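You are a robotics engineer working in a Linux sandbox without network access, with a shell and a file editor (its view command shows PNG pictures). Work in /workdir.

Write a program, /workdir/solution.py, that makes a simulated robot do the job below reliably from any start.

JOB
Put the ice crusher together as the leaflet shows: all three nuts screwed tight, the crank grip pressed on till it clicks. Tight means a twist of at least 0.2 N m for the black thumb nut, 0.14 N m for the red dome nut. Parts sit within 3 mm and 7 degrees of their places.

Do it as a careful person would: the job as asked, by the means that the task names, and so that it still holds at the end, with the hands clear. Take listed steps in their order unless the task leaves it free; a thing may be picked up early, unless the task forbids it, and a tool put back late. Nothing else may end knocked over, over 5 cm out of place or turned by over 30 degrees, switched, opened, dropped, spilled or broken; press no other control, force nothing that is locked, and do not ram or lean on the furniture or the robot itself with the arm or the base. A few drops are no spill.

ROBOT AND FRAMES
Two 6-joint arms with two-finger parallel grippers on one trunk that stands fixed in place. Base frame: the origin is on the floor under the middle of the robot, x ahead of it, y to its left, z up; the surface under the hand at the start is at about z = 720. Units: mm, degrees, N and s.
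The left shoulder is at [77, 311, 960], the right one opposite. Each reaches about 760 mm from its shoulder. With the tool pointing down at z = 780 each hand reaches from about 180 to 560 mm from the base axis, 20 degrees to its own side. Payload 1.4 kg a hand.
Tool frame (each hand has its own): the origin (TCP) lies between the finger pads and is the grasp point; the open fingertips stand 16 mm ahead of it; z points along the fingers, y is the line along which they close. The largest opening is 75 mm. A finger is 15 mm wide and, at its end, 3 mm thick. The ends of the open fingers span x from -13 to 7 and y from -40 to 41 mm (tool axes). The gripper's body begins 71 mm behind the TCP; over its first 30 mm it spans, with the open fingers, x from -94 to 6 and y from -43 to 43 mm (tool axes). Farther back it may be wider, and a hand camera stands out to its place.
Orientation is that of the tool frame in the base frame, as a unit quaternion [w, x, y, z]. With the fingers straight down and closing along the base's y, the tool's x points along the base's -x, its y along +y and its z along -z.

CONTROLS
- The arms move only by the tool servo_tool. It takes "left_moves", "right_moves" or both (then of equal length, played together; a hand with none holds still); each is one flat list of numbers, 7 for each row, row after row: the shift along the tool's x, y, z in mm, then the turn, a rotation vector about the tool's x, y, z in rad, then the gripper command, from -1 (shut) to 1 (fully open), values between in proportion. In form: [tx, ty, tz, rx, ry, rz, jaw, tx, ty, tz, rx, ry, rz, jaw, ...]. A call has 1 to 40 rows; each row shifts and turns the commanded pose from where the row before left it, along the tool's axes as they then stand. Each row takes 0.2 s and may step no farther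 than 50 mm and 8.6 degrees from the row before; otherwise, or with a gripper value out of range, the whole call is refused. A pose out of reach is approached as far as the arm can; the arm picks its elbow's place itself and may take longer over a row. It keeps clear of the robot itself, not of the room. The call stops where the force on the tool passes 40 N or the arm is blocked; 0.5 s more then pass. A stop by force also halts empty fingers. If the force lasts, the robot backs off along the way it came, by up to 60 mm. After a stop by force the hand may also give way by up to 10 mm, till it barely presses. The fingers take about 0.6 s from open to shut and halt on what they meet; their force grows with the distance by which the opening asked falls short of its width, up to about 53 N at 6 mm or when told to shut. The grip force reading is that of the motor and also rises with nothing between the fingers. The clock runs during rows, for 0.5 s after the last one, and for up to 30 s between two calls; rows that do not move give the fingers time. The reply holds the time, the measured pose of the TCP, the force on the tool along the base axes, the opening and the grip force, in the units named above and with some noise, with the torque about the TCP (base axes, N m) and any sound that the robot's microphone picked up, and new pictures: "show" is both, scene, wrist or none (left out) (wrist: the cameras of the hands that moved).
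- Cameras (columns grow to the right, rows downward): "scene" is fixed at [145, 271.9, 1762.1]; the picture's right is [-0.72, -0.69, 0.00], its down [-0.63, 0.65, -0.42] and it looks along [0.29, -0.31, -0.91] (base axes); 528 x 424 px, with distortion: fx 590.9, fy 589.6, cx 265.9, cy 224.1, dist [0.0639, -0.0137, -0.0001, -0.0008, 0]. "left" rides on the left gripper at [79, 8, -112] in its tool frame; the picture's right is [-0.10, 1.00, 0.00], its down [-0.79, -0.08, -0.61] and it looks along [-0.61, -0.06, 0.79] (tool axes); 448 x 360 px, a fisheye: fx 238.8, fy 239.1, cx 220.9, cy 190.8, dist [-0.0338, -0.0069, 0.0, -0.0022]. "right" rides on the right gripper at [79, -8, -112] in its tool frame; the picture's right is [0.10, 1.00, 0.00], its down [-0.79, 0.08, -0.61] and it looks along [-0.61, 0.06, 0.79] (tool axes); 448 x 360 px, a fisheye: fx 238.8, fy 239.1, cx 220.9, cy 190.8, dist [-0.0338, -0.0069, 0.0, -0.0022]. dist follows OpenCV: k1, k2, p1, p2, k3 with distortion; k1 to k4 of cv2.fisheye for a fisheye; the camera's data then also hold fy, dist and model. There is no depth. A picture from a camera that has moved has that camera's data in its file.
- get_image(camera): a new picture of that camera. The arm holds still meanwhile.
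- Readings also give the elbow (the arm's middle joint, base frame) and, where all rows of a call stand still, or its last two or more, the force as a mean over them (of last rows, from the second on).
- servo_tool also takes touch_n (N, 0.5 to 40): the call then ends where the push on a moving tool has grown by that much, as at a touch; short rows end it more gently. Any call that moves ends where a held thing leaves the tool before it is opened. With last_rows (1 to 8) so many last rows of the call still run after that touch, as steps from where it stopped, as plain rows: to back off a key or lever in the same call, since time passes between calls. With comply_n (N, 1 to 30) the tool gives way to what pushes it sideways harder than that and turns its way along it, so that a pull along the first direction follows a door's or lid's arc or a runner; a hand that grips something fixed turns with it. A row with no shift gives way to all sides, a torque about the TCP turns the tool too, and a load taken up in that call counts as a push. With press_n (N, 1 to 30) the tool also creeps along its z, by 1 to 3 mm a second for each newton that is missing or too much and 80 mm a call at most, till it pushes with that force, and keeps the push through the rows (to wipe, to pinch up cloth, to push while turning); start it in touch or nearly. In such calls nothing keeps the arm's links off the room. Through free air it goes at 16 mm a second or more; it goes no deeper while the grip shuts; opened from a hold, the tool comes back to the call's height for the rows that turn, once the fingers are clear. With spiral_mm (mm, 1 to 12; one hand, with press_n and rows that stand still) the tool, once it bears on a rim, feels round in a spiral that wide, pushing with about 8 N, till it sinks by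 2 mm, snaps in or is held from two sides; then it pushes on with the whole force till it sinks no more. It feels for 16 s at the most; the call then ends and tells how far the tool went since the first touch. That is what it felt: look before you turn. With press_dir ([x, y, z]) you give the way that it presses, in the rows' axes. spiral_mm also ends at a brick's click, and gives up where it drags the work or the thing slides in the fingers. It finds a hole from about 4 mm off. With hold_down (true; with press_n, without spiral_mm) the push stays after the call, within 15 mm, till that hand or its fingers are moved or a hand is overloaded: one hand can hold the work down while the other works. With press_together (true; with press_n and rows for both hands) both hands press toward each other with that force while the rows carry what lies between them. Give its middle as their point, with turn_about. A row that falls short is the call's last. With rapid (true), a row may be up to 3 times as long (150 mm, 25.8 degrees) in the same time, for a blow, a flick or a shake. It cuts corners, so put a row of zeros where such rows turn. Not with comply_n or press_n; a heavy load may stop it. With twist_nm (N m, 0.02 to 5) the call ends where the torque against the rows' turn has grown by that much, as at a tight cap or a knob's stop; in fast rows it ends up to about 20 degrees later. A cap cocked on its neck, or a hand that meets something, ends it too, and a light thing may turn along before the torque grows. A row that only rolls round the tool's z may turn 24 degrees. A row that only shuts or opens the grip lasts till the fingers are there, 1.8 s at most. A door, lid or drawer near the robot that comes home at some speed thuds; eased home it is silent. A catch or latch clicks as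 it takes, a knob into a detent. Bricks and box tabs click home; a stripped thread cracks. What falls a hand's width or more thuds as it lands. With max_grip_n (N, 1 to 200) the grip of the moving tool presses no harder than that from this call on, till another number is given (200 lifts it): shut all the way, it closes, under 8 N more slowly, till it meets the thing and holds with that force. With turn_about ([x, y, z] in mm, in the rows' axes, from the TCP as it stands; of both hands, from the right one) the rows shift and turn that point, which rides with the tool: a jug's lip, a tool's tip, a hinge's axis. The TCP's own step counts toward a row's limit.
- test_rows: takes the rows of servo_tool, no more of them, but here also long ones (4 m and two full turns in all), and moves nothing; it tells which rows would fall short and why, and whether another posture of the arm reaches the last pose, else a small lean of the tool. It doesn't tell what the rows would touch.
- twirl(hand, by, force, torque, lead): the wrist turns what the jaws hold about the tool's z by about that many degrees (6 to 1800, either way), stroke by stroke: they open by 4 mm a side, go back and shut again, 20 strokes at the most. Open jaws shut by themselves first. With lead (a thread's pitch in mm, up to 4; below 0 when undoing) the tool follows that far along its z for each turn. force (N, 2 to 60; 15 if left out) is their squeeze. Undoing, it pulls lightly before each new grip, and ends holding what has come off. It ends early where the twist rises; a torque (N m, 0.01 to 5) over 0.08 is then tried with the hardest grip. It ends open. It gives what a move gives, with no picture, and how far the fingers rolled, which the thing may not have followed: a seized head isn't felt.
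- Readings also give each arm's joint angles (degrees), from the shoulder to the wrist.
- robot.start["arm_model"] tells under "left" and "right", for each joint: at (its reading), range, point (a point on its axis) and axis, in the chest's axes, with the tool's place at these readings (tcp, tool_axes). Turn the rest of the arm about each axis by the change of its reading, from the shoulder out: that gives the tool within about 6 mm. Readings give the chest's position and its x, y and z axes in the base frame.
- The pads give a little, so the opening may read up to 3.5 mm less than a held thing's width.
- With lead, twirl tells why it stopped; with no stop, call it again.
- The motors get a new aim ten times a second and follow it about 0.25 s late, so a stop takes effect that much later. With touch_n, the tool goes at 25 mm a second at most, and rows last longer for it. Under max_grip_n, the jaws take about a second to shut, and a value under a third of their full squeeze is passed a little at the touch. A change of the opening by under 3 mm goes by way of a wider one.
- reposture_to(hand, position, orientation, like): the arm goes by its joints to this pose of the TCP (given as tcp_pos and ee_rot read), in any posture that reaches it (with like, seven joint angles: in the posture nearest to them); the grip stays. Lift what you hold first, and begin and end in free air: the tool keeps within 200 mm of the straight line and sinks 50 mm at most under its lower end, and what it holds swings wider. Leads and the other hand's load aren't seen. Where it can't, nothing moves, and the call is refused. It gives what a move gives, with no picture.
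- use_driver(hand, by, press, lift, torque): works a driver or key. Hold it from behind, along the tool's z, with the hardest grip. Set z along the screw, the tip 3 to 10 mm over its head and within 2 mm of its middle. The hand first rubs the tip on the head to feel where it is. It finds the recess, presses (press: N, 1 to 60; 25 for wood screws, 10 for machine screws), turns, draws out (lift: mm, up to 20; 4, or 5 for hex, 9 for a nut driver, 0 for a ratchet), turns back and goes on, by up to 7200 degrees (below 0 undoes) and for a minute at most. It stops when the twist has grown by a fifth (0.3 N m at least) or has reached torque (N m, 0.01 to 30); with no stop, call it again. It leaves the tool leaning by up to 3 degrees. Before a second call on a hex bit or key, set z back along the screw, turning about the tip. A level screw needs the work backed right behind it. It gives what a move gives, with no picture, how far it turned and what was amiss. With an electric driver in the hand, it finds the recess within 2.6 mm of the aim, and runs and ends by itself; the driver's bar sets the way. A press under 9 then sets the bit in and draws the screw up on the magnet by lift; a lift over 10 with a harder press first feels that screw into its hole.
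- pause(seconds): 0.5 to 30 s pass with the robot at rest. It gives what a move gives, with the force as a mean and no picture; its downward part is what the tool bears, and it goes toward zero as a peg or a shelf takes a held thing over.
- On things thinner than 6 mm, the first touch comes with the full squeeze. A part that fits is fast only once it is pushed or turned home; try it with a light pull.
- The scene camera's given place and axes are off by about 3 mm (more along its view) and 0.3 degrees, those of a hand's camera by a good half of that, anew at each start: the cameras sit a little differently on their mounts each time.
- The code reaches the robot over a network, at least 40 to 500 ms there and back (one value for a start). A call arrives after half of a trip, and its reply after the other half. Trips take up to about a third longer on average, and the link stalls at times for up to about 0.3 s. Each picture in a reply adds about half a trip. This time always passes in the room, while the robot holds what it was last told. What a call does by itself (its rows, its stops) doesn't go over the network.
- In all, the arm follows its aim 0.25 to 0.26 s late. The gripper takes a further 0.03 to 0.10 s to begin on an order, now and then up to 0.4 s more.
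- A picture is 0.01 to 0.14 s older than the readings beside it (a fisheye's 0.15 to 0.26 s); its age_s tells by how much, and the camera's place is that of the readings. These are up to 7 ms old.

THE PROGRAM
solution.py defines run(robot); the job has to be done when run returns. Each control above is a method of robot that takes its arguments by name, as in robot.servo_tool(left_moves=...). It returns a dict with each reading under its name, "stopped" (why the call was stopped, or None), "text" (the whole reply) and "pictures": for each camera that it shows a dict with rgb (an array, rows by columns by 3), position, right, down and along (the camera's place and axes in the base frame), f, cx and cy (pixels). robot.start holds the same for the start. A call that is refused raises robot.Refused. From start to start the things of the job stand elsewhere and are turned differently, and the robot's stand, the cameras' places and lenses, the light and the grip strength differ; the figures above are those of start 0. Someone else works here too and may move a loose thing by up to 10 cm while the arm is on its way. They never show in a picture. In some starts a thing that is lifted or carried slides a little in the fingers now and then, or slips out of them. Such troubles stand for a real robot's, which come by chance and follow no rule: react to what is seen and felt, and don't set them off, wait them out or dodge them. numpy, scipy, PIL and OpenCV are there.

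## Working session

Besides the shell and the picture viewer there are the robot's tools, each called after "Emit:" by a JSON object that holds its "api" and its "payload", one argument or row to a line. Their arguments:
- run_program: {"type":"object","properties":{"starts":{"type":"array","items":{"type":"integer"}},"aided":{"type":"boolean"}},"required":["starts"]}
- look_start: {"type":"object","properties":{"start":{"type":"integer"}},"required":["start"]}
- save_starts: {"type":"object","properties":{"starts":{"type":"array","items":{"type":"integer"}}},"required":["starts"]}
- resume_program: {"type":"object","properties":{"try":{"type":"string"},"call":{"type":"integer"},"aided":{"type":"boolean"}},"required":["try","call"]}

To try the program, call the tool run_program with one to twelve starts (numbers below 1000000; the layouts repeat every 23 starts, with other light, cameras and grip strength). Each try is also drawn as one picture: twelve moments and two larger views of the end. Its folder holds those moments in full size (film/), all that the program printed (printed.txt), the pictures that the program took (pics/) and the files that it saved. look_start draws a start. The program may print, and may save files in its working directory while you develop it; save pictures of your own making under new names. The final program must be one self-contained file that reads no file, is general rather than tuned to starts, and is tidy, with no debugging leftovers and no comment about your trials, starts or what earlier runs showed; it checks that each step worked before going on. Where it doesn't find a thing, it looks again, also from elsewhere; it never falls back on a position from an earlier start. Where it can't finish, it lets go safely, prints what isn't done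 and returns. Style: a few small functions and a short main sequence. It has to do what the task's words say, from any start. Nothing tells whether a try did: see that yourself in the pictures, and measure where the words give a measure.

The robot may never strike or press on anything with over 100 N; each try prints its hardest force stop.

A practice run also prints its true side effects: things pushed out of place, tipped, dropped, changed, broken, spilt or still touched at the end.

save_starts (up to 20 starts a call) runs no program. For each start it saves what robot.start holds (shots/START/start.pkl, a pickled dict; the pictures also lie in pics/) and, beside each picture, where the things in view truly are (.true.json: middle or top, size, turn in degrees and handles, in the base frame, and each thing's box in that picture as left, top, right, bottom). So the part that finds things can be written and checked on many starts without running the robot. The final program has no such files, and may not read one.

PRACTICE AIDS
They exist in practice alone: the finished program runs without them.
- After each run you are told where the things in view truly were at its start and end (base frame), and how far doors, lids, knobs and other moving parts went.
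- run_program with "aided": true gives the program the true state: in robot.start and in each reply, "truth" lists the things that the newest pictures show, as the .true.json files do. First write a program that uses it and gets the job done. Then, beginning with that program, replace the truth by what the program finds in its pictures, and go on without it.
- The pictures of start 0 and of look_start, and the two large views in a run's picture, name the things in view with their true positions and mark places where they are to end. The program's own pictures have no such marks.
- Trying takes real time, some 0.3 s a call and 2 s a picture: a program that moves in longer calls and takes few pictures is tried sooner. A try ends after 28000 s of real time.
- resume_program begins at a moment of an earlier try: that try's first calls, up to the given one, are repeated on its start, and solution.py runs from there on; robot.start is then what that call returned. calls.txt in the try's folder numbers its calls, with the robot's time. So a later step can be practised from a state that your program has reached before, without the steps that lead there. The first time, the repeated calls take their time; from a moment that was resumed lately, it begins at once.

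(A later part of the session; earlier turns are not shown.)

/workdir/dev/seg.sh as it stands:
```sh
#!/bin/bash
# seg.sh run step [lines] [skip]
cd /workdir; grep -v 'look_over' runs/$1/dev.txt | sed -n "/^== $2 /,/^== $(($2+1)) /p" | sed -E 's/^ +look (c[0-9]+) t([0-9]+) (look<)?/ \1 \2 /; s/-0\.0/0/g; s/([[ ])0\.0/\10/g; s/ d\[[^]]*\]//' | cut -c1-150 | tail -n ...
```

```bash
cd /workdir; cat src/70_hands.py
```

```text
# ---------------------------------------------------------------- taking parts and laying them down

SURE = .16                              # the least support for a thing that is really there


def glance(bench, arm, part, least=SURE):
    """Measures a part's pose afresh; a poor view leaves it as it was."""
    view = bench.look(arm, part)
    found = support([view], part)
    if found < least:
        raise Setback(f'the {part.name} is not where it should be')
    if found < SURE:
        part.local = part.belief
    elif part.parent is None:
        bench.lay(part, part.T, view.camera.T[:3, 3])


def holds(arm, part):
    width = span(part, inv(part.T) @ arm.hand.T)
    return max(width - 6, .3) < arm.width < width + 4


def grasp(bench, arm, part, pinch, lift):
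    """Comes down from so high and pinches a part."""
    arm.set_jaw(Chooser(bench, part).opening(arm, part, pinch)[1])
    bench.visit(arm, withdrawn(part.T @ pinch, lift))
    glance(bench, arm, part, SURE * .5 if bench.mishaps else SURE)
    arm.go(withdrawn(part.T @ pinch, 14), within=2.5)
    glance(bench, arm, part, SURE * .4)
    arm.go(part.T @ pinch, 6, within=2)
    arm.open_to(0)
    if not holds(arm, part):
        raise Setback(f'the fingers missed the {part.name}')


def take(bench, arm, part, pinch):
    """Pinches a part and lifts it."""
    lift = HOVER if part.parent is None else KINDS[part.name].clear + 20
    grasp(bench, arm, part, pinch, lift)
    miss, flat = to_twist(inv(arm.hand.T) @ part.T @ pinch), part.name == 'crank'
    for axis in [np.cross([0, 1, 0], pinch[2, :3]), pinch[2, :3]][:1 + flat]:       # the pads centre it and square it up
        miss[1], miss[3:] = 0, miss[3:] - axis * (axis @ miss[3:])
    part.put(from_twist(miss) @ inv(pinch), arm.hand, firmness(1.5, 1.5, 1.5, .6, .6, .7 if flat else 3))
    arm.load = part
    if not arm.go(withdrawn(arm.hand.T, lift)) or not holds(arm, part):
        raise Setback(f'the {part.name} did not come up')
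    glance(bench, arm, part, SURE * .7)


def let_go(arm, up):
    """Opens the fingers and draws them away."""
    arm.open_to(arm.width + 16)
    arm.load = None
    arm.go(withdrawn(arm.hand.T, up))


def set_down(bench, arm, T):
    """Lays the held part down where it touches the table with the hand at T."""
    part = arm.load
    bench.travel(arm, raised(T, 30))
    bench.look(arm, part)
    skin = moved(T @ part.local, part.skin)
    T = raised(T, (bench.ground(skin) - skin[:, 2]).max())
    arm.go(raised(T, 6), within=3)
    arm.go(T, 3, free=False)
    bench.lay(part, settled(part, part.T))
    let_go(arm, HOVER)
    part.info = firmness(5, 5, 1, 1, 1, 8)
    glance(bench, arm, part)


def put_aside(bench, arm):
    """Sets the held part down, as upright as may be, where there is room."""
    part, rests = arm.load, Rests(bench, arm.load)
    for tilt, spot in itertools.product((0, 90, 180), rests.spots):
        cost, T = min(rests.ways(arm, inv(part.local), spot, tilt), key=lambda way: way[0], default=(np.inf, None))
        if cost < 8:
            return set_down(bench, arm, T)
    raise Setback(f'there is no room to lay the {part.name} down')


def relocate(bench, part, goals=()):
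    """Lays a part down at a handier place, and nearer to upright if it has fallen."""
    plan = choose_detour(bench, part, goals)
    if not plan:
        raise Setback(f'no hand can take the {part.name}')
    take(bench, plan[0], part, plan[1])
    set_down(bench, plan[0], plan[2])


def clear_away(bench, parts, zones):
    """Lays some parts down outside some zones, each given by its points."""
    bench.kept_free = zones
    for part in parts:
        relocate(bench, part)
    bench.kept_free = []


def fetch(bench, part, goals):
    """Gets a part into a hand, by way of the table if it must be turned or passed over; gives the hand and the goal."""
    for _ in range(5):
        plan = choose(bench, part, goals)
        if plan:
            take(bench, plan[0], part, plan[1])
            return plan[0], plan[2]
        other = None if grasps(bench, part) else hindrance(bench, part)
        if other:
            clear_away(bench, [other], [part.T[:3, 3] + tube('hole', 0, 170, 0, 1).skin(20)])
        else:
            relocate(bench, part, goals)
    raise Setback(f'no hand can take the {part.name} to its place')


# ---------------------------------------------------------------- fitting parts

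PUSH, CANT = 2.2, 4
LANDINGS = ((3, 0), (5.5, 0), (3, 1.5), (3, -1.5), (0, 0), (5.5, 2.5), (5.5, -2.5), (8, 0))      # how far short and aside
MOUTHS = {'housing': [(-STUD, 0, 22), (STUD, 0, 22)], 'hopper': [(-STUD, 0, 0), (STUD, 0, 0)]}
LEAD_INS = {'lid': 10.2, 'crank': 9.8}                  # these first pass over a thinner tip that is so long


class Fitting:
    """A held part on its way to its seat."""

    def __init__(self, bench, arm, seat):
        self.bench, self.arm, self.part, self.seat = bench, arm, arm.load, seat
        self.kind, self.mouths = KINDS[self.part.name], np.array(MOUTHS.get(self.part.name, [(0, 0, 0)]), float)
        self.entry, self.rim = self.kind.entry + LEAD_INS.get(self.part.name, 0), -np.inf

    def over(self, rise):
        """The hand's pose with the part so far over its seat."""
        return raised(self.seat.T, rise) @ inv(self.part.local)

    def holes(self):
        return moved(self.part.T, self.mouths)

    def misses(self):
        """From the part's holes to where they belong."""
        return moved(self.seat.T, self.mouths) - self.holes()

    def rise(self):
        return -self.misses()[:, 2].min()

    def astray(self):
        return np.hypot(*self.misses()[:, :2].T).max()

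    def depth(self):
        """How far the part has surely sunk: by the pictures, or by the readings since it bore on the rim."""
        return max(self.entry - self.rise() - 2, self.rim - forward(self.arm.q)[2, 3])

    def look(self):
        view = watch(self.bench, self.arm, self.seat, self.part)
        if not holds(self.arm, self.part) or support([view], self.part) < SURE * .7:
            raise Setback(f'the {self.part.name} has slipped')

    def approach(self):
        self.bench.travel(self.arm, self.over(self.kind.clear + 22))
        self.look()
        if self.kind.clear > self.entry + 14:
            self.arm.go(self.over(self.kind.clear + 10), 8, within=2)

    def hover(self):
        self.arm.go(self.over(self.entry + 6), 8, within=2)
        self.arm.anchor()
        self.look()

    def land(self, offset):
        """Sets the part down on the rim, with its holes so far from their places."""
        for _ in range(5):
            drift = self.arm.slopes(self.holes()) @ self.arm.shoulder_step(self.entry - self.rise())
            by = self.misses() + offset - drift
            if np.hypot(*by[:, :2].T).max() > .7:
                self.arm.nudge(self.holes(), by)
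        self.arm.lean(self.rise() - self.entry, PUSH)
        if abs(self.rise() - self.entry) < 3.5:
            self.rim = max(self.rim, forward(self.arm.q)[2, 3])

    def sunk(self):
        """Whether the part has gone on; if it seems so, it must also go deeper."""
        if self.depth() > 1.2:
            self.arm.lean(min(self.rise() - self.kind.release, 5), PUSH + 1)
        near = 5 if self.part.radius < 20 else 7
        return self.astray() < near and self.depth() > min(.55 * (self.entry - self.kind.release), 4)

    def scan(self, short, aside):
        """A picture tells little about distance: so the part lands short, and is rubbed onward till it drops."""
        arm, step = self.arm, np.zeros(6)
        way = unit(unit((self.part.T - arm.camera.T)[:3, 3] * [1, 1, 0]) + spin(2, arm.q[0])[:3, 0])
        self.land(aside * np.cross(UP, way) - short * way)
        step[[1, 3, 4]] = np.linalg.solve(arm.slopes(self.holes()).mean(0)[:, [1, 3, 4]], 3 * way)
        aim = arm.pushing(PUSH) + [0, 0, 0, np.sign(step[3]) * arm.friction[3] / 2, 0, 0]
        for k in range(8):
            if self.sunk():
                return True
            if k == 7 or self.astray() > 10 or self.misses().mean(0) @ way < -max(short, 3.5):
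                break
            arm.rub(aim + k * step, aim + (k + 1) * step, (-1) ** k * np.array([0, 2.3, len(self.mouths) - 1]))
        arm.hoist(self.entry + 4 - self.rise())
        return False

    def enter(self, play=0):
        """Sets the part on whatever it meets next, with which it has so much play."""
        for short, aside in LANDINGS:
            self.hover()
            if self.scan(short - play, aside):
                return
        raise Setback(f'the {self.part.name} does not go on')

    def lead_in(self):
        if self.entry > self.kind.entry:
            self.enter(3)
            self.entry, self.rim = self.kind.entry, -np.inf

    def swing(self, local):
        """Turns the seat, and the part with it about its own foot."""
        rise, self.seat.local, self.rim = self.rise(), local, -np.inf
        poses = glide(self.part.T, raised(self.seat.T, rise), 4)
        self.arm.follow([self.arm.model.joints_for(T @ inv(self.part.local)) for T in poses], free=False)

    def lower(self):
        """Slides the part straight down from where it has gone on."""
        arm, part = self.arm, self.part
        part.put(inv(arm.hand.T) @ shift(*self.misses().mean(0)[:2]) @ part.T, arm.hand, part.info)
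        for _ in range(4):
            arm.go(self.over(self.kind.release - 2), 5, free=False)
            if self.rise() < self.kind.release + 2.5:
                break
            arm.rub(*[arm.pushing(PUSH + 1)] * 2, (2, 2.3, 0))

    def release(self, rise=0):
        """Lets go, and checks that the part then sits so far over its seat."""
        self.part.put(raised(self.seat.local, rise), self.seat.parent, SEATED)
        let_go(self.arm, max(50, self.kind.clear - self.kind.release + 15))
        check_seat(self.bench, self.arm, self.part, self.seat, rise)


def watch(bench, arm, seat, part):
    """Measures the assembly under a seat, and the part that belongs there."""
    stand = bench.part('stand')
    view = bench.look(arm, *seat.parent.chain(), part)
    if support([view], *[b for b in bench.parts if stand in b.chain()]) < SURE:
        raise Setback('the stand is not where it should be')
    stand.belief = stand.local
    if seat.parent.info is SWIVELS:
        crank = seat.parent
        crank.belief = shift(z=KINDS['crank'].seat) @ spin(2, heading(crank.local[:2, 0])) @ spin(1, 2.3)
    return view


def check_seat(bench, arm, part, seat, rise=0, slack=2.2):
    """Makes sure that a part sits so far over its seat; else it is noted where it hangs, or as lost."""
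    crank = part.name == 'crank'
    for attempt in range(arm is None, 3):
        if attempt:
            arm, T = choose_view(bench, moved(seat.T, part.middle * 1.6 * UP), [arm] if arm else bench.arms, attempt - 1)
            bench.visit(arm, T)
        part.put(raised(seat.local, rise) @ spin(1, 4 * crank), seat.parent, firmness(.7, .7, 3, 2, 2, 3 + 4 * crank))
        view = watch(bench, arm, seat, part)
        off = to_twist(inv(part.belief) @ part.local)
        if support([view], part) > SURE * (1 + crank / 2) and abs(off[2]) < slack and np.hypot(*off[3:5]) < 5:
            return part.put(turned(part.belief, off[5]), seat.parent, SWIVELS if crank else SEATED)
    poses = []
    for height in np.arange(0, KINDS[part.name].entry + 3, 6):
        part.put(raised(seat.local, height), seat.parent, firmness(2, 2, 3, 5, 5, 5))
        sweep([view], part, [part])
        fit([view], [part], [part], (4, 2))
        poses.append((support([view], part), part.local))
    found, local = max(poses, key=lambda pair: pair[0])
    part.put(local, seat.parent, LEANING) if found > SURE else part.put(seat.T)
    raise Setback(f'the {part.name} does not sit right')


def insert(fitting):
    fitting.lead_in()
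    fitting.enter()
    fitting.lower()


def hexagon_fit(view, centre):
    """For each heading from 0 to 59 degrees: how well the near rim of the rotor's hexagon shows with a flat that way."""
    angles = heading(view.camera.T[:3, 3] - centre) + np.arange(-75, 76, 5)
    radii = 6 / np.cos(wrap(angles - np.arange(60)[:, None], 60) * DEG)
    rim = centre + np.stack([radii * np.cos(angles * DEG), radii * np.sin(angles * DEG), 0 * radii], -1)
    down = unit((view.project(rim - UP) - view.project(rim)).mean((0, 1)))
    slips = np.mgrid[-1.5:1.6:.5, -1:1.1:.5].reshape(2, -1).T @ [down, down[::-1] * [1, -1]]
    pixels, light = view.project(rim) + slips[:, None, None], np.log(view.rgb.mean(2) + 10)
    return (lookup(light, pixels - .7 * down) - lookup(light, pixels + .7 * down)).mean(2).max(0)


def read_hexagon(bench, seat):
    """Finds out from two sides how the rotor is turned."""
    rotor, fits = seat.parent, 0
    for skip in range(2):
        arm, T = choose_view(bench, moved(rotor.T, 98 * UP), bench.arms, skip, (35, 55, 80))
        bench.visit(arm, T)
        fits = fits + hexagon_fit(watch(bench, arm, seat, bench.part('lid')), moved(rotor.T, 98 * UP))
    rotor.put(rotor.belief @ spin(2, fits.argmax() - heading(rotor.T[:2, 0])), rotor.parent, SEATED)


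def engage(fitting):
    """Sets the crank on the rotor's hexagon, with its near side hanging a little to catch, and turns it along the stand."""
    seat, crank, chooser = fitting.seat, fitting.part, Chooser(fitting.bench, fitting.part)
    straight, goal, cant = seat.local, seat.T, from_twist(np.r_[0, 0, 0, -CANT * crank.local[1, :3]])
    for trial, landing in zip((0, 0, 7, -7, 0, 14, -14, 21, -21, 28), itertools.cycle(LANDINGS[:4])):
        cost, turn = chooser.meshing(fitting.arm, crank, goal, inv(crank.local), trial)
        if cost < np.inf:
            fitting.swing(straight @ spin(2, turn) @ cant)
            fitting.lead_in()
            fitting.hover()
            if fitting.scan(*landing):
                fitting.swing(straight @ spin(2, turn))
                fitting.lower()
                return fitting.swing(straight)
    raise Setback('the crank does not go on')


def press(fitting):
    """Pushes the grip down till it has clicked, and leaves the crank along the stand."""
    arm, crank = fitting.arm, fitting.seat.parent
    fitting.enter(2.5)
    fitting.lower()
    for force in range(6, 22, 3):
        if not arm.clicked and fitting.rise() > -5:
            arm.bear(force)
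    arm.bear(0)
    if not arm.clicked:
        raise Setback('the grip does not click')
    fitting.look()
    askew = wrap(heading(crank.T[:2, 0]) - heading(fitting.bench.part('stand').T[:2, 0]), 180)
    if abs(askew) > 3:
        crank.put(turned(crank.belief, -askew), crank.parent, SWIVELS)
        arm.go(fitting.over(0), 3, free=False)


# ---------------------------------------------------------------- screwing

TIGHT = {'nut': .34, 'dome': .24}       # N m beyond the joints' friction, with a margin


class Screwing:
    """A hand that turns a nut down its thread, stroke by stroke."""

    def __init__(self, bench, nut, seat):
        self.bench, self.nut, self.seat, self.idle = bench, nut, seat, [.08]
        plan = choose_strokes(bench, nut, shift(*seat.T[:3, 3]))
        if not plan:
            raise Setback(f'no hand can turn the {nut.name}')
        self.arm, self.pinch, self.first, self.last = plan
        self.opening = KINDS[nut.name].width + 12

    def hold(self, angle, rise=0):
        return shift(*self.seat.T[:2, 3], self.nut.T[2, 3] + rise) @ spin(2, angle) @ self.pinch

    def swing(self, start, end, rise, **options):
        angles = np.linspace(start, end, int(abs(end - start) / 7.5) + 2)[1:]
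        return self.arm.follow([self.arm.model.joints_for(self.hold(a, rise)) for a in angles], **options)

    def measure(self):
        self.nut.put(shift(*self.seat.local[:2, 3], self.nut.local[2, 3]), self.seat.parent, firmness(.5, .5, 1.5, 1, 1, 3))
        if support([watch(self.bench, self.arm, self.seat, self.nut)], self.nut) < SURE * .7:
            self.nut.put(self.nut.T)
            raise Setback(f'the {self.nut.name} has come off')
        self.nut.local[2, 3] = np.clip(self.nut.local[2, 3], self.seat.local[2, 3], self.seat.local[2, 3] + 8)

    def reach(self):
        self.arm.set_jaw(self.opening)
        self.bench.visit(self.arm, self.hold(self.first, 30))
        self.measure()

    def grip(self, force):
        self.arm.go(self.hold(self.first, 1.5), 6, within=2)
        self.arm.open_to(0, force)

    def go_back(self):
        """Lets go and swings to where a stroke begins."""
        self.arm.open_to(self.opening)
        turn = heading((self.arm.hand.T @ inv(self.pinch))[:2, 0])
        middle = (self.first + self.last) / 2
        self.swing(middle + wrap(turn - middle), self.first, 2)
        self.arm.anchor()

    def stroke(self):
        """A light stroke; tells whether the nut ran free all the way."""
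        self.grip(15)
        free = self.swing(self.first, self.last, 0, free=False, twist_nm=.12)
        self.idle += [self.arm.twist] * free
        return free

    def wring(self):
        """A slow and firm stroke; tells whether the nut got tight."""
        self.grip(40)
        wanted = TIGHT[self.nut.name] + np.clip(np.median(self.idle), 0, .2)
        for angle in np.arange(self.first - 4, max(self.last, self.first - 90), -4):
            self.arm.follow([self.arm.model.joints_for(self.hold(angle, 1))], free=False)
            if self.arm.twist > wanted:
                self.arm.send([self.arm.q])
                return True
        return False

    def run(self):
        self.reach()
        for count in range(1, int(4500 / (self.first - self.last))):
            free = self.stroke()
            self.go_back()
            if not free:
                if self.wring():
                    let_go(self.arm, 50)
                    return check_seat(self.bench, self.arm, self.nut, self.seat)
                self.go_back()
            if count % 3 == 0 or not free:
                self.measure()
        raise Setback(f'the {self.nut.name} does not get tight')
```

```bash
cd /workdir; head -20 runs/031_start3/dev.txt | grep -v look_over | cut -c1-250; bash dev/seg.sh 031_start3 0 40; bash dev/seg.sh 031_start3 6 24; cat dev/ovm.py
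```

```text
 detect dome True c37 t98 [171.2 -358.6 741.2] tilt 90 best 0.57
 detect nut True c40 t108 [561.7 -467.7 720.0] tilt 0 best 0.83
 detect nut True c43 t120 [349.5 -325.5 729.0] tilt 0 best 0.74
 survey c43 t120 stand 3 cup 6 housing 1 bush 4 ring 6 rotor 3 hopper 5 nut 4 nut 5 lid 6 crank 6 (tilt 0/5) dome 9 (tilt 0/90) grip 5
  scores stand 0.44 housing 0.45 lid 0.78 hopper 0.86 bush 0.56 dome 0.57 grip 0.66 nut 0.75 ring 0.64 cup 0.71 crank 0.63 rotor 0.56
== 0 cup c43 t120 cpu 93
 take dome c43 t120 right pitch 62 at [171.2 -358.6 741.2] q [-24.  41. 124.  47.  -1.  -2.]
  look c46 t154 glance r dome sup 0.11 d[0.3 -2.6 -0.0 2.3 1.0 -0.0] err[1.5 6.1 1.8] tilt 0/91
Setback: the dome is not where it should be.
  look c51 t162 glance r stand sup 0.54 d[-0.0 -0.0 0.0 -0.0 0.0 -0.0] err[-0.9 2.8 -0.5] tilt 0/0
 search cup c51 t162
== 0 cup c43 t120 cpu 93
 take dome c43 t120 right pitch 62 at [171.2 -358.6 741.2] q [-24.  41. 124.  47.  -1.  -2.]
 c46 154 glance r dome sup 0.11 err[1.5 6.1 1.8] tilt 0/91
Setback: the dome is not where it should be.
 c51 162 glance r stand sup 0.54 err[-0.9 2.8 -0.5] tilt 0/0
 search cup c51 t162
 detect cup True c60 t175 [506.3 -176.4 729.0] tilt 0 best 0.83
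 take dome c60 t175 right pitch 64 at [170.3 -361.0 740.9] q [-20.  40. 126.  45.  -5. -10.]
 c63 205 glance r dome sup 0.16 err[0.8 5.1 1.8] tilt 0/91
  ! follow c65 the right forearm leant on something, up to 4 N
  ! follow c66 the right forearm leant on something, up to 4 N
 c67 210 glance r dome sup 0.12 err[2.3 5.6 1.4] tilt 0/93
  ! follow c68 the right forearm leant on something, up to 4 N
  ! follow c70 the right forearm leant on something, up to 4 N
 c71 216 glance r dome sup 04 err[30.6 0.6 44.4] tilt 0/94
Setback: the dome is not where it should be.
 set_down dome c74 t220 [268.1 -285.7 748.8] pitch 30
 c77 230 set_down r dome sup 06 err[98.5 85.1 30.9] tilt 0/96
Setback: the dome has slipped out.
 c83 240 glance r stand sup 0.54 err[-0.6 2.9 -0.5] tilt 0/0
 search cup c83 t240
 detect cup False c92 t252 [506.3 -176.4 729.0] tilt 0 best 0.19
 detect cup True c112 t292 [506.4 -177.0 729.0] tilt 0 best 0.86
 take cup c112 t292 right pitch 15 at [506.4 -177.0 729.0] q [14. 50. 76. 43.  1.  0.]
 c117 330 glance r cup sup 0.73 err[1.0 3.4 0] tilt 0/0
 c122 337 glance r cup sup 0.60 err[0.9 3.2 0] tilt 0/0
 c129 347 glance r cup sup 0.62 err[1.4 1.9 0.6] tilt 1/1
  width 56.9
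 c132 355 approach r cup sup 0.48 err[-1.5 2.6 -0.4] tilt 1/0 st 0.52[-0.6 2.4]
  q [-10.  35.  92.  43.  -5.  20.]
 c138 362 hover r cup sup 0.47 err[-1.3 2.0 -0.1] tilt 1/0 st 0.53[-0.5 2.4]
   land c141 [-2.5 0.2] rise -3.4 h inf
   sunk c142 [-2.3 -0.1] rise -5.6 h -2.2
   -> True (3, 0)
   lowered 0.1
 c146 377 check_seat<release r cup sup 0.68 err[-1.1 2.0 -0.1] tilt 0/1 st 0.56[-0.7 2.4]
== 1 housing c146 t377 cpu 202
== 6 nut c295 t666 cpu 240
 take nut c295 t666 right pitch 30 at [349.5 -325.5 729.0] q [ -7.  22. 147. -14.   4.  -5.]
 c298 678 glance r nut sup 07 err[-0.9 0.4 -0.5] tilt 0/0
Setback: the nut is not where it should be.
 c305 688 glance r stand sup 0.56 err[-1.2 2.0 -0.5] tilt 0/0
 search nut c305 t688
 detect nut True c314 t703 [700.5 -185.5 729.1] tilt 24 best 0.35
 detect nut False c317 t714 [700.5 -185.5 729.1] tilt 24 best 0.19
 detect nut False c335 t750 [700.5 -185.5 729.1] tilt 24 best 0.15
 detect nut False c344 t775 [700.5 -185.5 729.1] tilt 24 best 0.21
  ! follow c351 right hand out of reach, approached as far as the arm can: row 10 (row 10: the arm would meet the robot's body
 detect nut False c363 t816 [700.5 -185.5 729.1] tilt 24 best 0.16
Setback: the nut is nowhere to be seen.
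 c370 836 glance r stand sup 0.56 err[-0.8 2.5 -0.5] tilt 0/0
 search nut c370 t836
 detect nut False c379 t850 [700.5 -185.5 729.1] tilt 24 best 0.16
 detect nut False c397 t886 [700.5 -185.5 729.1] tilt 24 best 0.15
 detect nut False c408 t914 [700.5 -185.5 729.1] tilt 24 best 0.23
  ! follow c420 right hand out of reach, approached as far as the arm can: row 10 (row 10: the arm would meet the robot's body
 detect nut False c429 t962 [700.5 -185.5 729.1] tilt 24 best 0.15
Setback: the nut is nowhere to be seen.
 c436 978 glance r stand sup 0.55 err[-0.6 2.6 -0.5] tilt 0/0
 search nut c436 t978
 detect nut False c445 t992 [700.5 -185.5 729.1] tilt 24 best 0.17
"""ovm.py run:n,n run:n .. half= raw= cols="""
import sys; sys.path.insert(0,'/workdir/dev')
from ovl import *
kw=dict(half=70,raw=0,cols=4); kw.update({a.split('=')[0]:int(a.split('=')[1]) for a in sys.argv[1:] if '=' in a}); ims=[]
for a in sys.argv[1:]:
    if ':' not in a: continue
    run,ns=a.split(':'); L={e['state']['n']:e for e in looks(run)}
    for n in map(int,ns.split(',')):
        v,parts,hand=rebuild(L[n]); k=L[n]['state']['sub']
        c=v.project(moved(parts[k].T,parts[k].middle)) if k is not None and kw['half']<200 else v.centre
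        for d in ([0,1] if kw['raw']==1 else [0] if kw['raw']==2 else [1]): ims.append(tile(v,c,kw['half'],1560//kw['cols'],d,'%s %d %s'%(run.split('_start')[1],n,L[n]['state']['who'])))
sheet(ims,kw['cols'])
```

```bash
cd /workdir; cat src/50_bench.py; cat src/30_vision.py
```

```text
# ---------------------------------------------------------------- what stands on the table

FLAT, LEANING = firmness(2, 2, .05, .05, .05, 2), firmness(2, 2, 2, 4, 4, 3)
SEATED, SWIVELS = firmness(.6, .6, .3, .3, .3, 2), firmness(.3, .3, .3, .3, .3, 6)


def hand_hulls(arm, width):
    """The hand's convex pieces, each with its offset."""
    hulls = [(hull, np.zeros(3)) for hull in arm.hulls]
    return hulls + [(hull, np.array([0, s * width / 2, 0])) for s, f in zip(SIDES, arm.fingers) for hull in f.solids]


def along(stops, pace):
    """Joint angles along a broken line, at most so many degrees apart."""
    return np.vstack([np.linspace(a, b, int(abs((b - a) * [1.2, 1.2, 1.2, 1, 1, .8]).max() / pace) + 2)[1:]
                      for a, b in zip(stops, stops[1:])])


def track(view, part):
    """Measures a held part. Little of it shows, so the grip counts for much, unless the part has slid between the pads."""
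    belief, firm, finds = part.belief, part.info, []
    slides = shift(*-4 * part.parent.T[2, :3]) @ belief, adjoint(belief).T @ firmness(4, .6, 4, .7, 7, 1) @ adjoint(belief)
    for start, info in ((belief, firm), slides):
        part.put(start, part.parent, info)
        sweep([view], part, [part])
        gained = fit([view], [part], [part], (4, 2) if info is firm else (6, 4, 2))
        step = np.linalg.solve(gained + 10 * info, (gained + info) @ to_twist(inv(start) @ part.local))
        finds.append((support([view], part), start @ from_twist(step)))
    (stayed, near), (slid, far) = finds
    has_slid = slid > 1.6 * stayed + .03
    part.put(far if has_slid else belief, part.parent, firm)
    part.local = far if has_slid else near


class Room:
    """The obstacles, as points, and how far a hand stays from them."""

    def __init__(self, bench, without=None):
        bodies = [b for b in bench.known + bench.furniture if without not in b.chain() and not bench.holder(b)]
        self.ground, self.points = bench.ground, np.vstack([moved(b.T, b.skin) for b in bodies])
        self.few = thinned(self.points, 9)
        self.tree = cKDTree(self.few)

    def limb_gap(self, T, q):
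        """The least distance between anything and the wrist or forearm behind a hand at T."""
        wrist = T @ shift(-44, 0, -166.35) @ spin(2, -q[5])
        bent = wrist @ spin(0, q[4])
        forearm = bent @ shift(z=-74) @ spin(1, -q[3])
        steps = np.arange(0, -220, -30)[:, None]
        cores = np.vstack([moved(wrist, steps[:3] * [1, 0, 0]), moved(bent, steps[1:3] * UP), moved(forearm, steps * UP)])
        return self.tree.query(cores)[0].min() - 42

    def gap(self, hulls, T, limit, rough=False):
        """The least distance, up to a limit, between anything and these pieces of a hand at T."""
        corners = moved(T, np.vstack([hull.corners + offset for hull, offset in hulls]))
        points = self.few if rough else self.points
        points = points[points[:, 2] > corners[:, 2].min() - limit]
        points = moved(inv(T), points[((points > corners.min(0) - limit) & (points < corners.max(0) + limit)).all(1)])
        return min(limit, (corners[:, 2] - self.ground(corners, 4)).min() + 3,
                   *(hull.distance(points - offset).min(initial=limit) for hull, offset in hulls))


class Bench:
    """The robot and all that it knows of the table."""

    def __init__(self, robot):
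        self.robot, self.arms = robot, [Arm(robot, side) for side in ('left', 'right')]
        self.board, self.random = Body('board', SHAPES['board'], gap=50), np.random.default_rng(0)
        self.parts = [Body(name, SHAPES[name]) for name in ['stand'] + [name for name, _ in STEPS]]
        leaflet = Hull('paper', [(x, y, z) for x in (-215, 305) for y, z in ((235, 0), (370, 270), (420, 270), (420, 0))])
        self.kept_free, self.mishaps = [], []
        self.chest = Body('chest', [box('hand', (0, 162), (-440, 440), (800, 856))], gap=12)
        self.furniture = [self.chest, Body('leaflet', [leaflet], parent=self.board, gap=12)]

    @property
    def known(self):
        """The parts whose whereabouts are known; a lost one has no prior."""
        return [part for part in self.parts if self.holder(part) or part.chain()[-1].info is not None]

    def part(self, name):
        return next(part for part in self.parts if part.name == name)

    def holder(self, body):
        return next((arm for arm in self.arms if arm.hand in body.chain()), None)

    def ground(self, points, margin=0):
        x, y, _ = abs(moved(inv(self.board.T), points)).T
        return np.where((x < 299 + margin) & (y < 149 + margin), BOARD, TABLE)

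    def lay(self, part, T, eye=None):
        """Notes that a part lies loose at about this pose; it is slid along the line of sight till it has support."""
        for _ in range(2):
            skin = moved(T, part.skin)
            ray = UP if eye is None else unit(eye - skin.mean(0))
            T = shift(*ray * (self.ground(skin) - skin[:, 2]).max() / ray[2]) @ T
        on_edge = np.ptp(self.ground(skin, 3) + self.ground(skin, -3)) > 0 and part.name != 'stand'
        if tilt_of(T) < 35 and not on_edge:
            part.put(shift(*T[:2, 3], self.ground(skin).max()) @ spin(2, heading(T[:2, 0])), None, FLAT)
        else:
            part.put(T, None, LEANING)

    def shoot(self, arm):
        picture = self.robot.get_image(camera=arm.side)['pictures'][arm.side]
        expected, firm = arm.model.expect(arm.q)
        arm.hand.put(expected, None, firm)
        return View(picture, arm.camera, [self.board, *self.known, *arm.fingers, arm.palm])

    def look(self, arm, *subjects):
        """Takes a picture; measures the hand's pose from the things around it, and the subjects' poses too."""
        view, things = self.shoot(arm), [self.board] + [b for b in self.known if not self.holder(b)]
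        subjects = [b for b in subjects if b in things]
        marks = [b for b in things if not set(b.chain()) & set(subjects)]
        sweep([view], arm.hand, marks)
        fit([view], [arm.hand], marks, (6, 3))
        for body in subjects:
            if body.info is not SEATED:
                sweep([view], body, [b for b in things if body in b.chain()])
        gained = fit([view], [arm.hand, *subjects], things, (4, 2))
        arm.model.learn(arm.q, arm.hand.local, gained[:6, :6] / 4)
        if arm.load:
            track(view, arm.load)
        return view

    def route(self, arm, goal):
        """Joint angles along a way to the goal that keeps clear of everything."""
        room, hulls = Room(self), hand_hulls(arm, max(arm.width, 37.5 * (arm.jaw + 1)))
        if arm.load:
            hulls.append((Hull('hand', moved(arm.load.local, arm.load.skin[::5])), np.zeros(3)))

        def gap(q):
            T = arm.model.pose_at(q)
            return min(room.gap(hulls, T, 25, True), room.limb_gap(T, q))

        def free(q):
            return gap(q) >= min(margin, *(least - 2 + 1.5 * abs(q - end).max() for end, least in ends))

        ends = [(q, gap(q)) for q in (arm.q, goal)]
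        for attempt in range(900):
            size, margin = min(attempt / 40, 1) ** .5 + attempt / 900, np.interp(attempt, (100, 700), (25, 9))
            lift = self.random.uniform([-12, -40, -20, -25, -15, -30], [12, -5, 30, 25, 15, 30], (2, 6)) * size
            vias = np.array([arm.q, goal]) + lift * self.random.uniform(.3, 1.2, (2, 1))
            stops = [arm.q, *(vias.clip(LOWEST + 4, HIGHEST - 4) if attempt else []), goal]
            if all(map(free, self.random.permutation(along(stops, 2)))):
                return along(stops, 6)
        raise Setback(f'no free way for the {arm.side} hand')

    def travel(self, arm, T):
        goal = arm.model.joints_for(T)
        done = arm.follow(self.route(arm, goal), rest=3)
        trouble = arm.reply['stopped']
        arm.anchor()
        if trouble or not done and abs(arm.q - goal).max() > 3:
            raise Setback(trouble or f'the {arm.side} arm fell short')

    def park(self, arm):
        T = shift(250, 470 * arm.sign, 1000) @ aimed(35 * arm.sign, 0)
        if np.linalg.norm(arm.hand.T[:3, 3] - T[:3, 3]) > 40:
            self.travel(arm, T)

    def visit(self, arm, T):
        """Takes a hand to a pose, with the other one out of its way."""
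        self.park(self.arms[arm is self.arms[0]])
        self.travel(arm, T)


# ---------------------------------------------------------------- fitting models to pictures

# Each material's log of red over green, of blue over green and of brightness; and their spreads.
TINTS = {'mat': (-.11, .05, 4.5, .035, .035, .25), 'wood': (.17, -.27, 4.9, .045, .05, .35),
         'red': (.9, -.03, 4.1, .25, .1, .5), 'blue': (-.5, .85, 4.2, .3, .25, .5),
         'brass': (.2, -.75, 4.2, .12, .22, .4), 'white': (0, -.02, 5.2, .04, .04, .2),
         'black': (0, 0, 3.7, .09, .11, .28), 'steel': (.04, -.02, 4.6, .11, .1, .35)}
TINTS['dull'] = TINTS['steel']


def materials(rgb):
    """For each material a map of the log of its likelihood."""
    r, g, b = np.log(rgb + 10).transpose(2, 0, 1)
    tint = np.dstack([r - g, b - g, (r + g + b) / 3])
    like = {look: np.exp(-.5 * (((tint - t[:3]) / t[3:]) ** 2).sum(2)) for look, t in TINTS.items()}
    rival = {look: .1 + 2 * (like['mat'] + like['wood']) * (look not in ('mat', 'wood')) for look in TINTS}
    return {look: np.float32(np.log(like[look] / (like[look] + rival[look]) + .05)) for look in TINTS}


def camera_pose(picture):
    u, _, v = np.linalg.svd(np.c_[picture['right'], picture['down'], picture['along']])
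    return pose(picture['position'], u @ v)


class View:
    """A picture, the Body that took it and the bodies that may be seen in it."""

    def __init__(self, picture, camera, bodies=()):
        self.camera, self.bodies = camera, list(bodies)
        self.focal, self.centre = np.array([picture['f'], picture['fy']]), np.array([picture['cx'], picture['cy']])
        self.dist, self.fisheye = np.array(picture['dist']), picture['model'] == 'fisheye'
        rgb = np.asarray(picture['rgb'], np.float32)
        lit = ndimage.binary_fill_holes(cv2.blur(rgb.max(2), (3, 3)) > 9) if self.fisheye else np.ones(rgb.shape[:2])
        self.usable = cv2.erode(np.uint8(lit), np.ones((7, 7)), borderValue=0) > 0
        self.rgb = rgb * np.float32(90 / np.median(rgb.mean(2)[self.usable]))
        self.soft = cv2.GaussianBlur(self.rgb, (0, 0), 1.2)

    def bend(self, a):
        """The lens: from the angle off its axis (fisheye) or that angle's tangent to the picture's radius."""
        k = self.dist[:4] if self.fisheye else self.dist[[0, 1, 4]]
        return a * np.polyval([*k[::-1], 1], np.minimum(a, 1.3) ** 2)

    def project(self, points):
        X = moved(inv(self.camera.T), points)
        r = np.hypot(X[..., 0], X[..., 1]) + 1e-9
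        a = np.arctan2(r, X[..., 2]) if self.fisheye else r / np.maximum(X[..., 2], 1)
        return X[..., :2] * (self.bend(a) / r)[..., None] * self.focal + self.centre

    def rays(self, pixels):
        xy = (pixels - self.centre) / self.focal
        a = r = np.linalg.norm(xy, axis=-1, keepdims=True) + 1e-9
        for _ in range(6):
            a = a * r / self.bend(a)
        a = a if self.fisheye else np.arctan(a)
        return np.concatenate([xy / r * np.sin(a), np.cos(a)], -1) @ self.camera.T[:3, :3].T

    def holds(self, pixels):
        return lookup(np.float32(self.usable), pixels) > .5

    def covered(self, bodies, margin):
        """The pixels that these bodies cover, or come so near to."""
        pixels = np.indices(self.usable.shape)[::-1, 1::3, 1::3].transpose(1, 2, 0)
        hit = cast(bodies, self.camera.T[:3, 3], self.rays(pixels.reshape(-1, 2)))[1] >= 0
        hit = cv2.resize(np.uint8(hit).reshape(pixels.shape[:2]), self.usable.shape[::-1])
        return ndimage.maximum_filter(hit, 2 * margin + 1) > 0

    def freeze(self, arm, chest):
        """Makes the view independent of the hand's later moves, and blanks out the robot; its fingers tell what grey is."""
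        grey = np.median(self.rgb[self.usable & self.covered(arm.fingers, 0)], axis=0)
        self.materials = materials(cv2.GaussianBlur(self.rgb, (0, 0), .7) * grey.mean() / grey)
        self.usable &= ~self.covered([*arm.fingers, arm.palm, chest], 6)
        self.camera = Body('camera', local=arm.camera.local, parent=copy.copy(arm.hand))
        return self

    def slopes(self, points):
        """Pixels per mm of each point's shift along the base axes."""
        return (self.project(points[:, None] + .01 * np.eye(3)) - self.project(points)[:, None]).swapaxes(1, 2) / .01


def lookup(image, pixels):
    """The image's values at pixels of any shape."""
    flat = np.float32(pixels).reshape(-1, 2)
    if not len(flat):
        return np.zeros(pixels.shape[:-1] + image.shape[2:])
    padded = np.pad(flat, ((0, -len(flat) % 512), (0, 0))).reshape(-1, 512, 2)
    values = cv2.remap(image, padded, None, cv2.INTER_LINEAR).reshape(-1, *image.shape[2:])
    return values[:len(flat)].reshape(pixels.shape[:-1] + image.shape[2:])


class Outline:
    """The points of some bodies at which a view should show a step in colour."""

    def __init__(self, view, bodies, gap=3.5):
        self.view, self.bodies = view, bodies
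        eye, points, tangents, owner = view.camera.T[:3, 3], [], [], []
        for i, body in enumerate(bodies):
            T = body.T
            spacing = gap * max(np.linalg.norm(moved(T, body.middle) - eye), 110) / view.focal[0]
            for solid in body.solids:
                p, t = solid.edges(moved(inv(T), eye), spacing)
                points.append(moved(T, p))
                tangents.append(t @ T[:3, :3].T)
                owner.append(np.full(len(p), i))
        points, tangents, owner = np.vstack(points), np.vstack(tangents), np.concatenate(owner)
        pixels = view.project(points)
        inside = view.holds(pixels)
        points, tangents, owner, pixels = points[inside], tangents[inside], owner[inside], pixels[inside]
        normals = unit(view.project(points + .1 * tangents) - pixels)[:, ::-1] * [1, -1]
        scene = list(bodies) + [b for b in view.bodies if b not in bodies]
        depth, index, colour = cast(scene, eye, view.rays(np.vstack([pixels + .5 * normals, pixels - .5 * normals])))
        n, reach = len(points), np.linalg.norm(points - eye, axis=1)
        gone = depth.reshape(2, n) - reach
        touches = (index.reshape(2, n) == owner) & (gone < 8)
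        hidden = (gone < -np.where(index.reshape(2, n) == owner, 7, 1.5)).any(0)
        keep = touches.any(0) & ~hidden & (np.linalg.norm(colour[:n] - colour[n:], axis=1) > 18)
        self.points, self.pixels, self.normals, self.owner = points[keep], pixels[keep], normals[keep], owner[keep]
        self.colours = colour.reshape(2, n, 3)[:, keep]
        self.local = self.points.copy()
        for i, body in enumerate(bodies):
            self.local[self.owner == i] = moved(inv(body.T), self.points[self.owner == i])

    def search(self, reach):
        """Finds the steps in colour of the expected kind within reach pixels across each point."""
        s = np.arange(-reach - 1.5, reach + 1.6, .5)
        line = self.pixels[:, None] + s[:, None] * self.normals[:, None]
        aside = self.normals[:, None, ::-1] * [1, -1]
        rgb = sum(lookup(self.view.rgb, line + k * aside) for k in (-1, 0, 1)) / 3
        rise, step = (rgb[:, 4:] - rgb[:, :-4]), (self.colours[0] - self.colours[1])[:, None]
        along = (rise * unit(step)).sum(2)
        astray = np.sqrt(np.maximum((rise ** 2).sum(2) - along ** 2, 0))
        before, peak, after = along[:, :-2], along[:, 1:-1], along[:, 2:]
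        worth = np.clip((peak - .6 * astray[:, 1:-1] - 3) / (.3 * np.linalg.norm(step, axis=2) + 8), 0, 1)
        worth *= (peak > before) & (peak >= after) & self.view.holds(line[:, 3:-3])
        offset = s[3:-3] + .25 * (before - after) / np.minimum(before - 2 * peak + after, -1e-6) * (worth > 0)
        best = np.argsort(-worth * np.exp(-.5 * (offset / reach) ** 2), axis=1)[:, :4]
        self.worth, self.offset = np.take_along_axis(worth, best, 1), np.take_along_axis(offset, best, 1)
        return self

    def misfit(self, sigma):
        """For each point: how far the edge lies across it (pixels), and how sure that is."""
        for i, body in enumerate(self.bodies):
            self.points[self.owner == i] = moved(body.T, self.local[self.owner == i])
        gap = self.offset - ((self.view.project(self.points) - self.pixels) * self.normals).sum(1, keepdims=True)
        weight = self.worth * np.exp(-.5 * (gap / sigma) ** 2)
        total = weight.sum(1)
        return (weight * gap).sum(1) / (total + 1e-9), total / (total + .25) * self.worth.max(1, initial=0)

    def flow(self, free):
        """Pixels that each point moves for each mm and degree of each free body's pose."""
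        slope = self.view.slopes(self.points)
        J, seer = np.zeros((len(slope), 2, 6 * len(free))), self.view.camera.chain()
        for k, body in enumerate(free):
            sign = np.array([body in b.chain() for b in self.bodies])[self.owner] - 1. * (body in seer)
            if sign.any():
                T = body.T
                lever = np.cross(self.points[:, None] - T[:3, 3], slope) * DEG
                J[..., 6 * k:6 * k + 6] = sign[:, None, None] * np.dstack([slope @ T[:3, :3], lever @ T[:3, :3]])
        return J

    def likeness(self, pixels, pick=slice(None)):
        """How well the picture shows the picked points' steps in colour at other pixels (0 to 1), coarsely."""
        rise = lookup(self.view.soft, pixels + 2 * self.normals[pick]) - lookup(self.view.soft, pixels - 2 * self.normals[pick])
        step = np.float32(self.colours[0, pick] - self.colours[1, pick])
        along = np.einsum('...ij,ij->...i', rise, unit(step))
        astray = np.sqrt(np.maximum(np.einsum('...j,...j->...', rise, rise) - along ** 2, 0))
        return np.clip((along - .6 * astray) / (.5 * np.linalg.norm(step, axis=1) + 10), 0, 1)


def sweep(views, body, targets=None):
    """Tries poses all over a body's prior and leaves it at the best: the start for a fit from far off."""
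    outlines = [Outline(v, [b for b in v.bodies if b.solids and (targets is None or b in targets)], 5) for v in views]
    spread = np.linalg.cholesky(np.linalg.inv(body.info))
    picks = [slice(0, None, len(o.points) // 300 + 1) for o in outlines]
    flows = [o.flow([body])[pick] @ spread for o, pick in zip(outlines, picks)]
    stack = np.vstack(flows).reshape(-1, 6)
    if len(stack) < 20:
        return
    _, sizes, ways = np.linalg.svd(stack / np.sqrt(len(stack) / 2), full_matrices=False)
    steps = [np.linspace(-2.7, 2.7, 2 * int(min(size * 1.1, 10)) + 1) * (size * 1.1 >= 1) for size in sizes[:4]]
    tries = np.array(list(itertools.product(*steps)))
    tries = tries[np.linalg.norm(tries, axis=1) < 3.2] @ ways[:4]
    score = sum(o.likeness(o.pixels[pick] + np.einsum('nij,kj->kni', flow, tries), pick).sum(1)
                for o, pick, flow in zip(outlines, picks, flows))
    body.local = body.local @ from_twist(spread @ tries[np.argmax(score * (1 - .015 * (tries ** 2).sum(1)))])


def fit(views, free, targets=None, reaches=(6, 3)):
    """Moves the free bodies till the targets' outlines lie on the pictures' edges; gives the information gained."""
    for reach in reaches:
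        seen = [(v, [b for b in v.bodies if b.solids and (targets is None or b in targets)]) for v in views]
        outlines = [Outline(view, bodies).search(reach) for view, bodies in seen if bodies]
        slopes = [np.einsum('ni,nij->nj', o.normals, o.flow(free)) for o in outlines]
        for sigma in np.geomspace(reach / 2, max(reach / 5, .7), 6):
            H, g = np.zeros((6 * len(free),) * 2), np.zeros(6 * len(free))
            for outline, J in zip(outlines, slopes):
                gap, weight = outline.misfit(sigma)
                weight = weight / (1 + .3 * sigma ** 2)
                H, g = H + J.T * weight @ J, g + J.T @ (weight * gap)
            gained = H.copy()
            for k, body in enumerate(free):
                own = slice(6 * k, 6 * k + 6)
                H[own, own] += body.info
                g[own] -= body.info @ to_twist(inv(body.belief) @ body.local)
            for body, step in zip(free, np.linalg.solve(H, g).reshape(-1, 6)):
                body.local = body.local @ from_twist(step)
    return gained


def evidence(views, *bodies):
    """For each point of the bodies' expected edges: how surely a view shows it."""
    return np.concatenate([Outline(view, bodies).search(2).misfit(.8)[1] for view in views] + [[]])


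def support(views, *bodies):
    """The share of the bodies' expected edges that the views show; a few points count for little."""
    sure = evidence(views, *bodies)
    return sure.sum() / (.8 * len(sure) + 5)
```

```bash
cd /workdir; python3 dev/ovm.py 031_start3:37,46,298 half=70 raw=1 cols=6; python3 - <<'E'
import cv2,glob,numpy as np
fs=sorted(glob.glob('/workdir/runs/031_start3/pics/*.png')); print(len(fs),fs[:3])
E
cat dev/ovl.py
```

```text
168 ['/workdir/runs/031_start3/pics/000_left.png', '/workdir/runs/031_start3/pics/000_right.png', '/workdir/runs/031_start3/pics/000_scene.png']
"""ovl.py run n1,n2,.. [half=70] [raw=1] [cols=3]: the recorded state drawn over the pictures, zoomed on the subject"""
import sys,pickle; sys.path.insert(0,'/workdir/dev')
from harness import *
def pictures(run):
    L=[e for e in pickle.load(open(f'/workdir/runs/{run}/log.pkl','rb')) if e['call']=='get_image']
    fs=sorted((f for f in glob.glob(f'/workdir/runs/{run}/pics/*.png') if not os.path.basename(f).startswith('000')),key=lambda f:int(os.path.basename(f).split('_')[0]))
    for e,f in zip(L,fs[len(fs)-len(L):]): e['file']=f
    return L
def picture(e):
    p=next(iter(e['rep']['pictures'].values())); return p if 'rgb' in p else dict(p,rgb=cv2.imread(e['file'])[...,::-1].copy())
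def looks(run): return [e for e in pictures(run) if 'state' in e]
def rebuild(e):
    s=e['state']; pic=picture(e); hand=Body('hand',local=s['hand']); cam=Body('camera',local=inv(s['hand'])@s['cam'],parent=hand)
    parts=[Body(n,SHAPES[n],T) for n,T,h in s['parts']]; fing=[Body('finger',finger(k),shift(y=k*s['width']/2),hand,gap=30) for k in SIDES]
    return View(pic,cam,[Body('board',SHAPES['board'],s['board'],gap=50)]+parts+fing),parts,hand
def tile(v,centre,half,size,draw=True,text=''):
    z=size/(2*half); M=np.array([[z,0,-(centre[0]-half)*z],[0,z,-(centre[1]-half)*z]])
    im=cv2.warpAffine(np.clip(255*(v.rgb/230)**.75,0,255).astype(np.uint8)[...,::-1],M,(size,size),flags=cv2.INTER_CUBIC)
    if draw:
        o=Outline(v,[b for b in v.bodies if b.solids],2.5)
        for p in o.pixels@M[:,:2].T+M[:,2]: cv2.circle(im,tuple(int(x) for x in p.round()),1,(0,255,0),-1)
    im=im[::-1,::-1].copy() if v.fisheye else im
    cv2.putText(im,text,(4,16),0,.55,(0,255,255),1); return im
def sheet(ims,cols):
    while len(ims)%cols: ims.append(ims[0]*0)
    cv2.imwrite('/workdir/tmp/m.png',np.vstack([np.hstack(ims[j:j+cols]) for j in range(0,len(ims),cols)]))
if __name__=='__main__':
    kw=dict(half=70,raw=0,cols=3); kw.update({a.split('=')[0]:int(a.split('=')[1]) for a in sys.argv[3:]})
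    L={e['state']['n']:e for e in looks(sys.argv[1])}; ims=[]
    for n in map(int,sys.argv[2].split(',')):
        v,parts,hand=rebuild(L[n]); k=L[n]['state']['sub']
        c=v.project(moved(parts[k].T,parts[k].middle)) if k is not None and kw['half']<200 else v.centre
        for d in ([0,1] if kw['raw']==1 else [0] if kw['raw']==2 else [1]): ims.append(tile(v,c,kw['half'],1500//kw['cols'],d,'%d %s'%(n,L[n]['state']['who'])))
    sheet(ims,kw['cols'])
```

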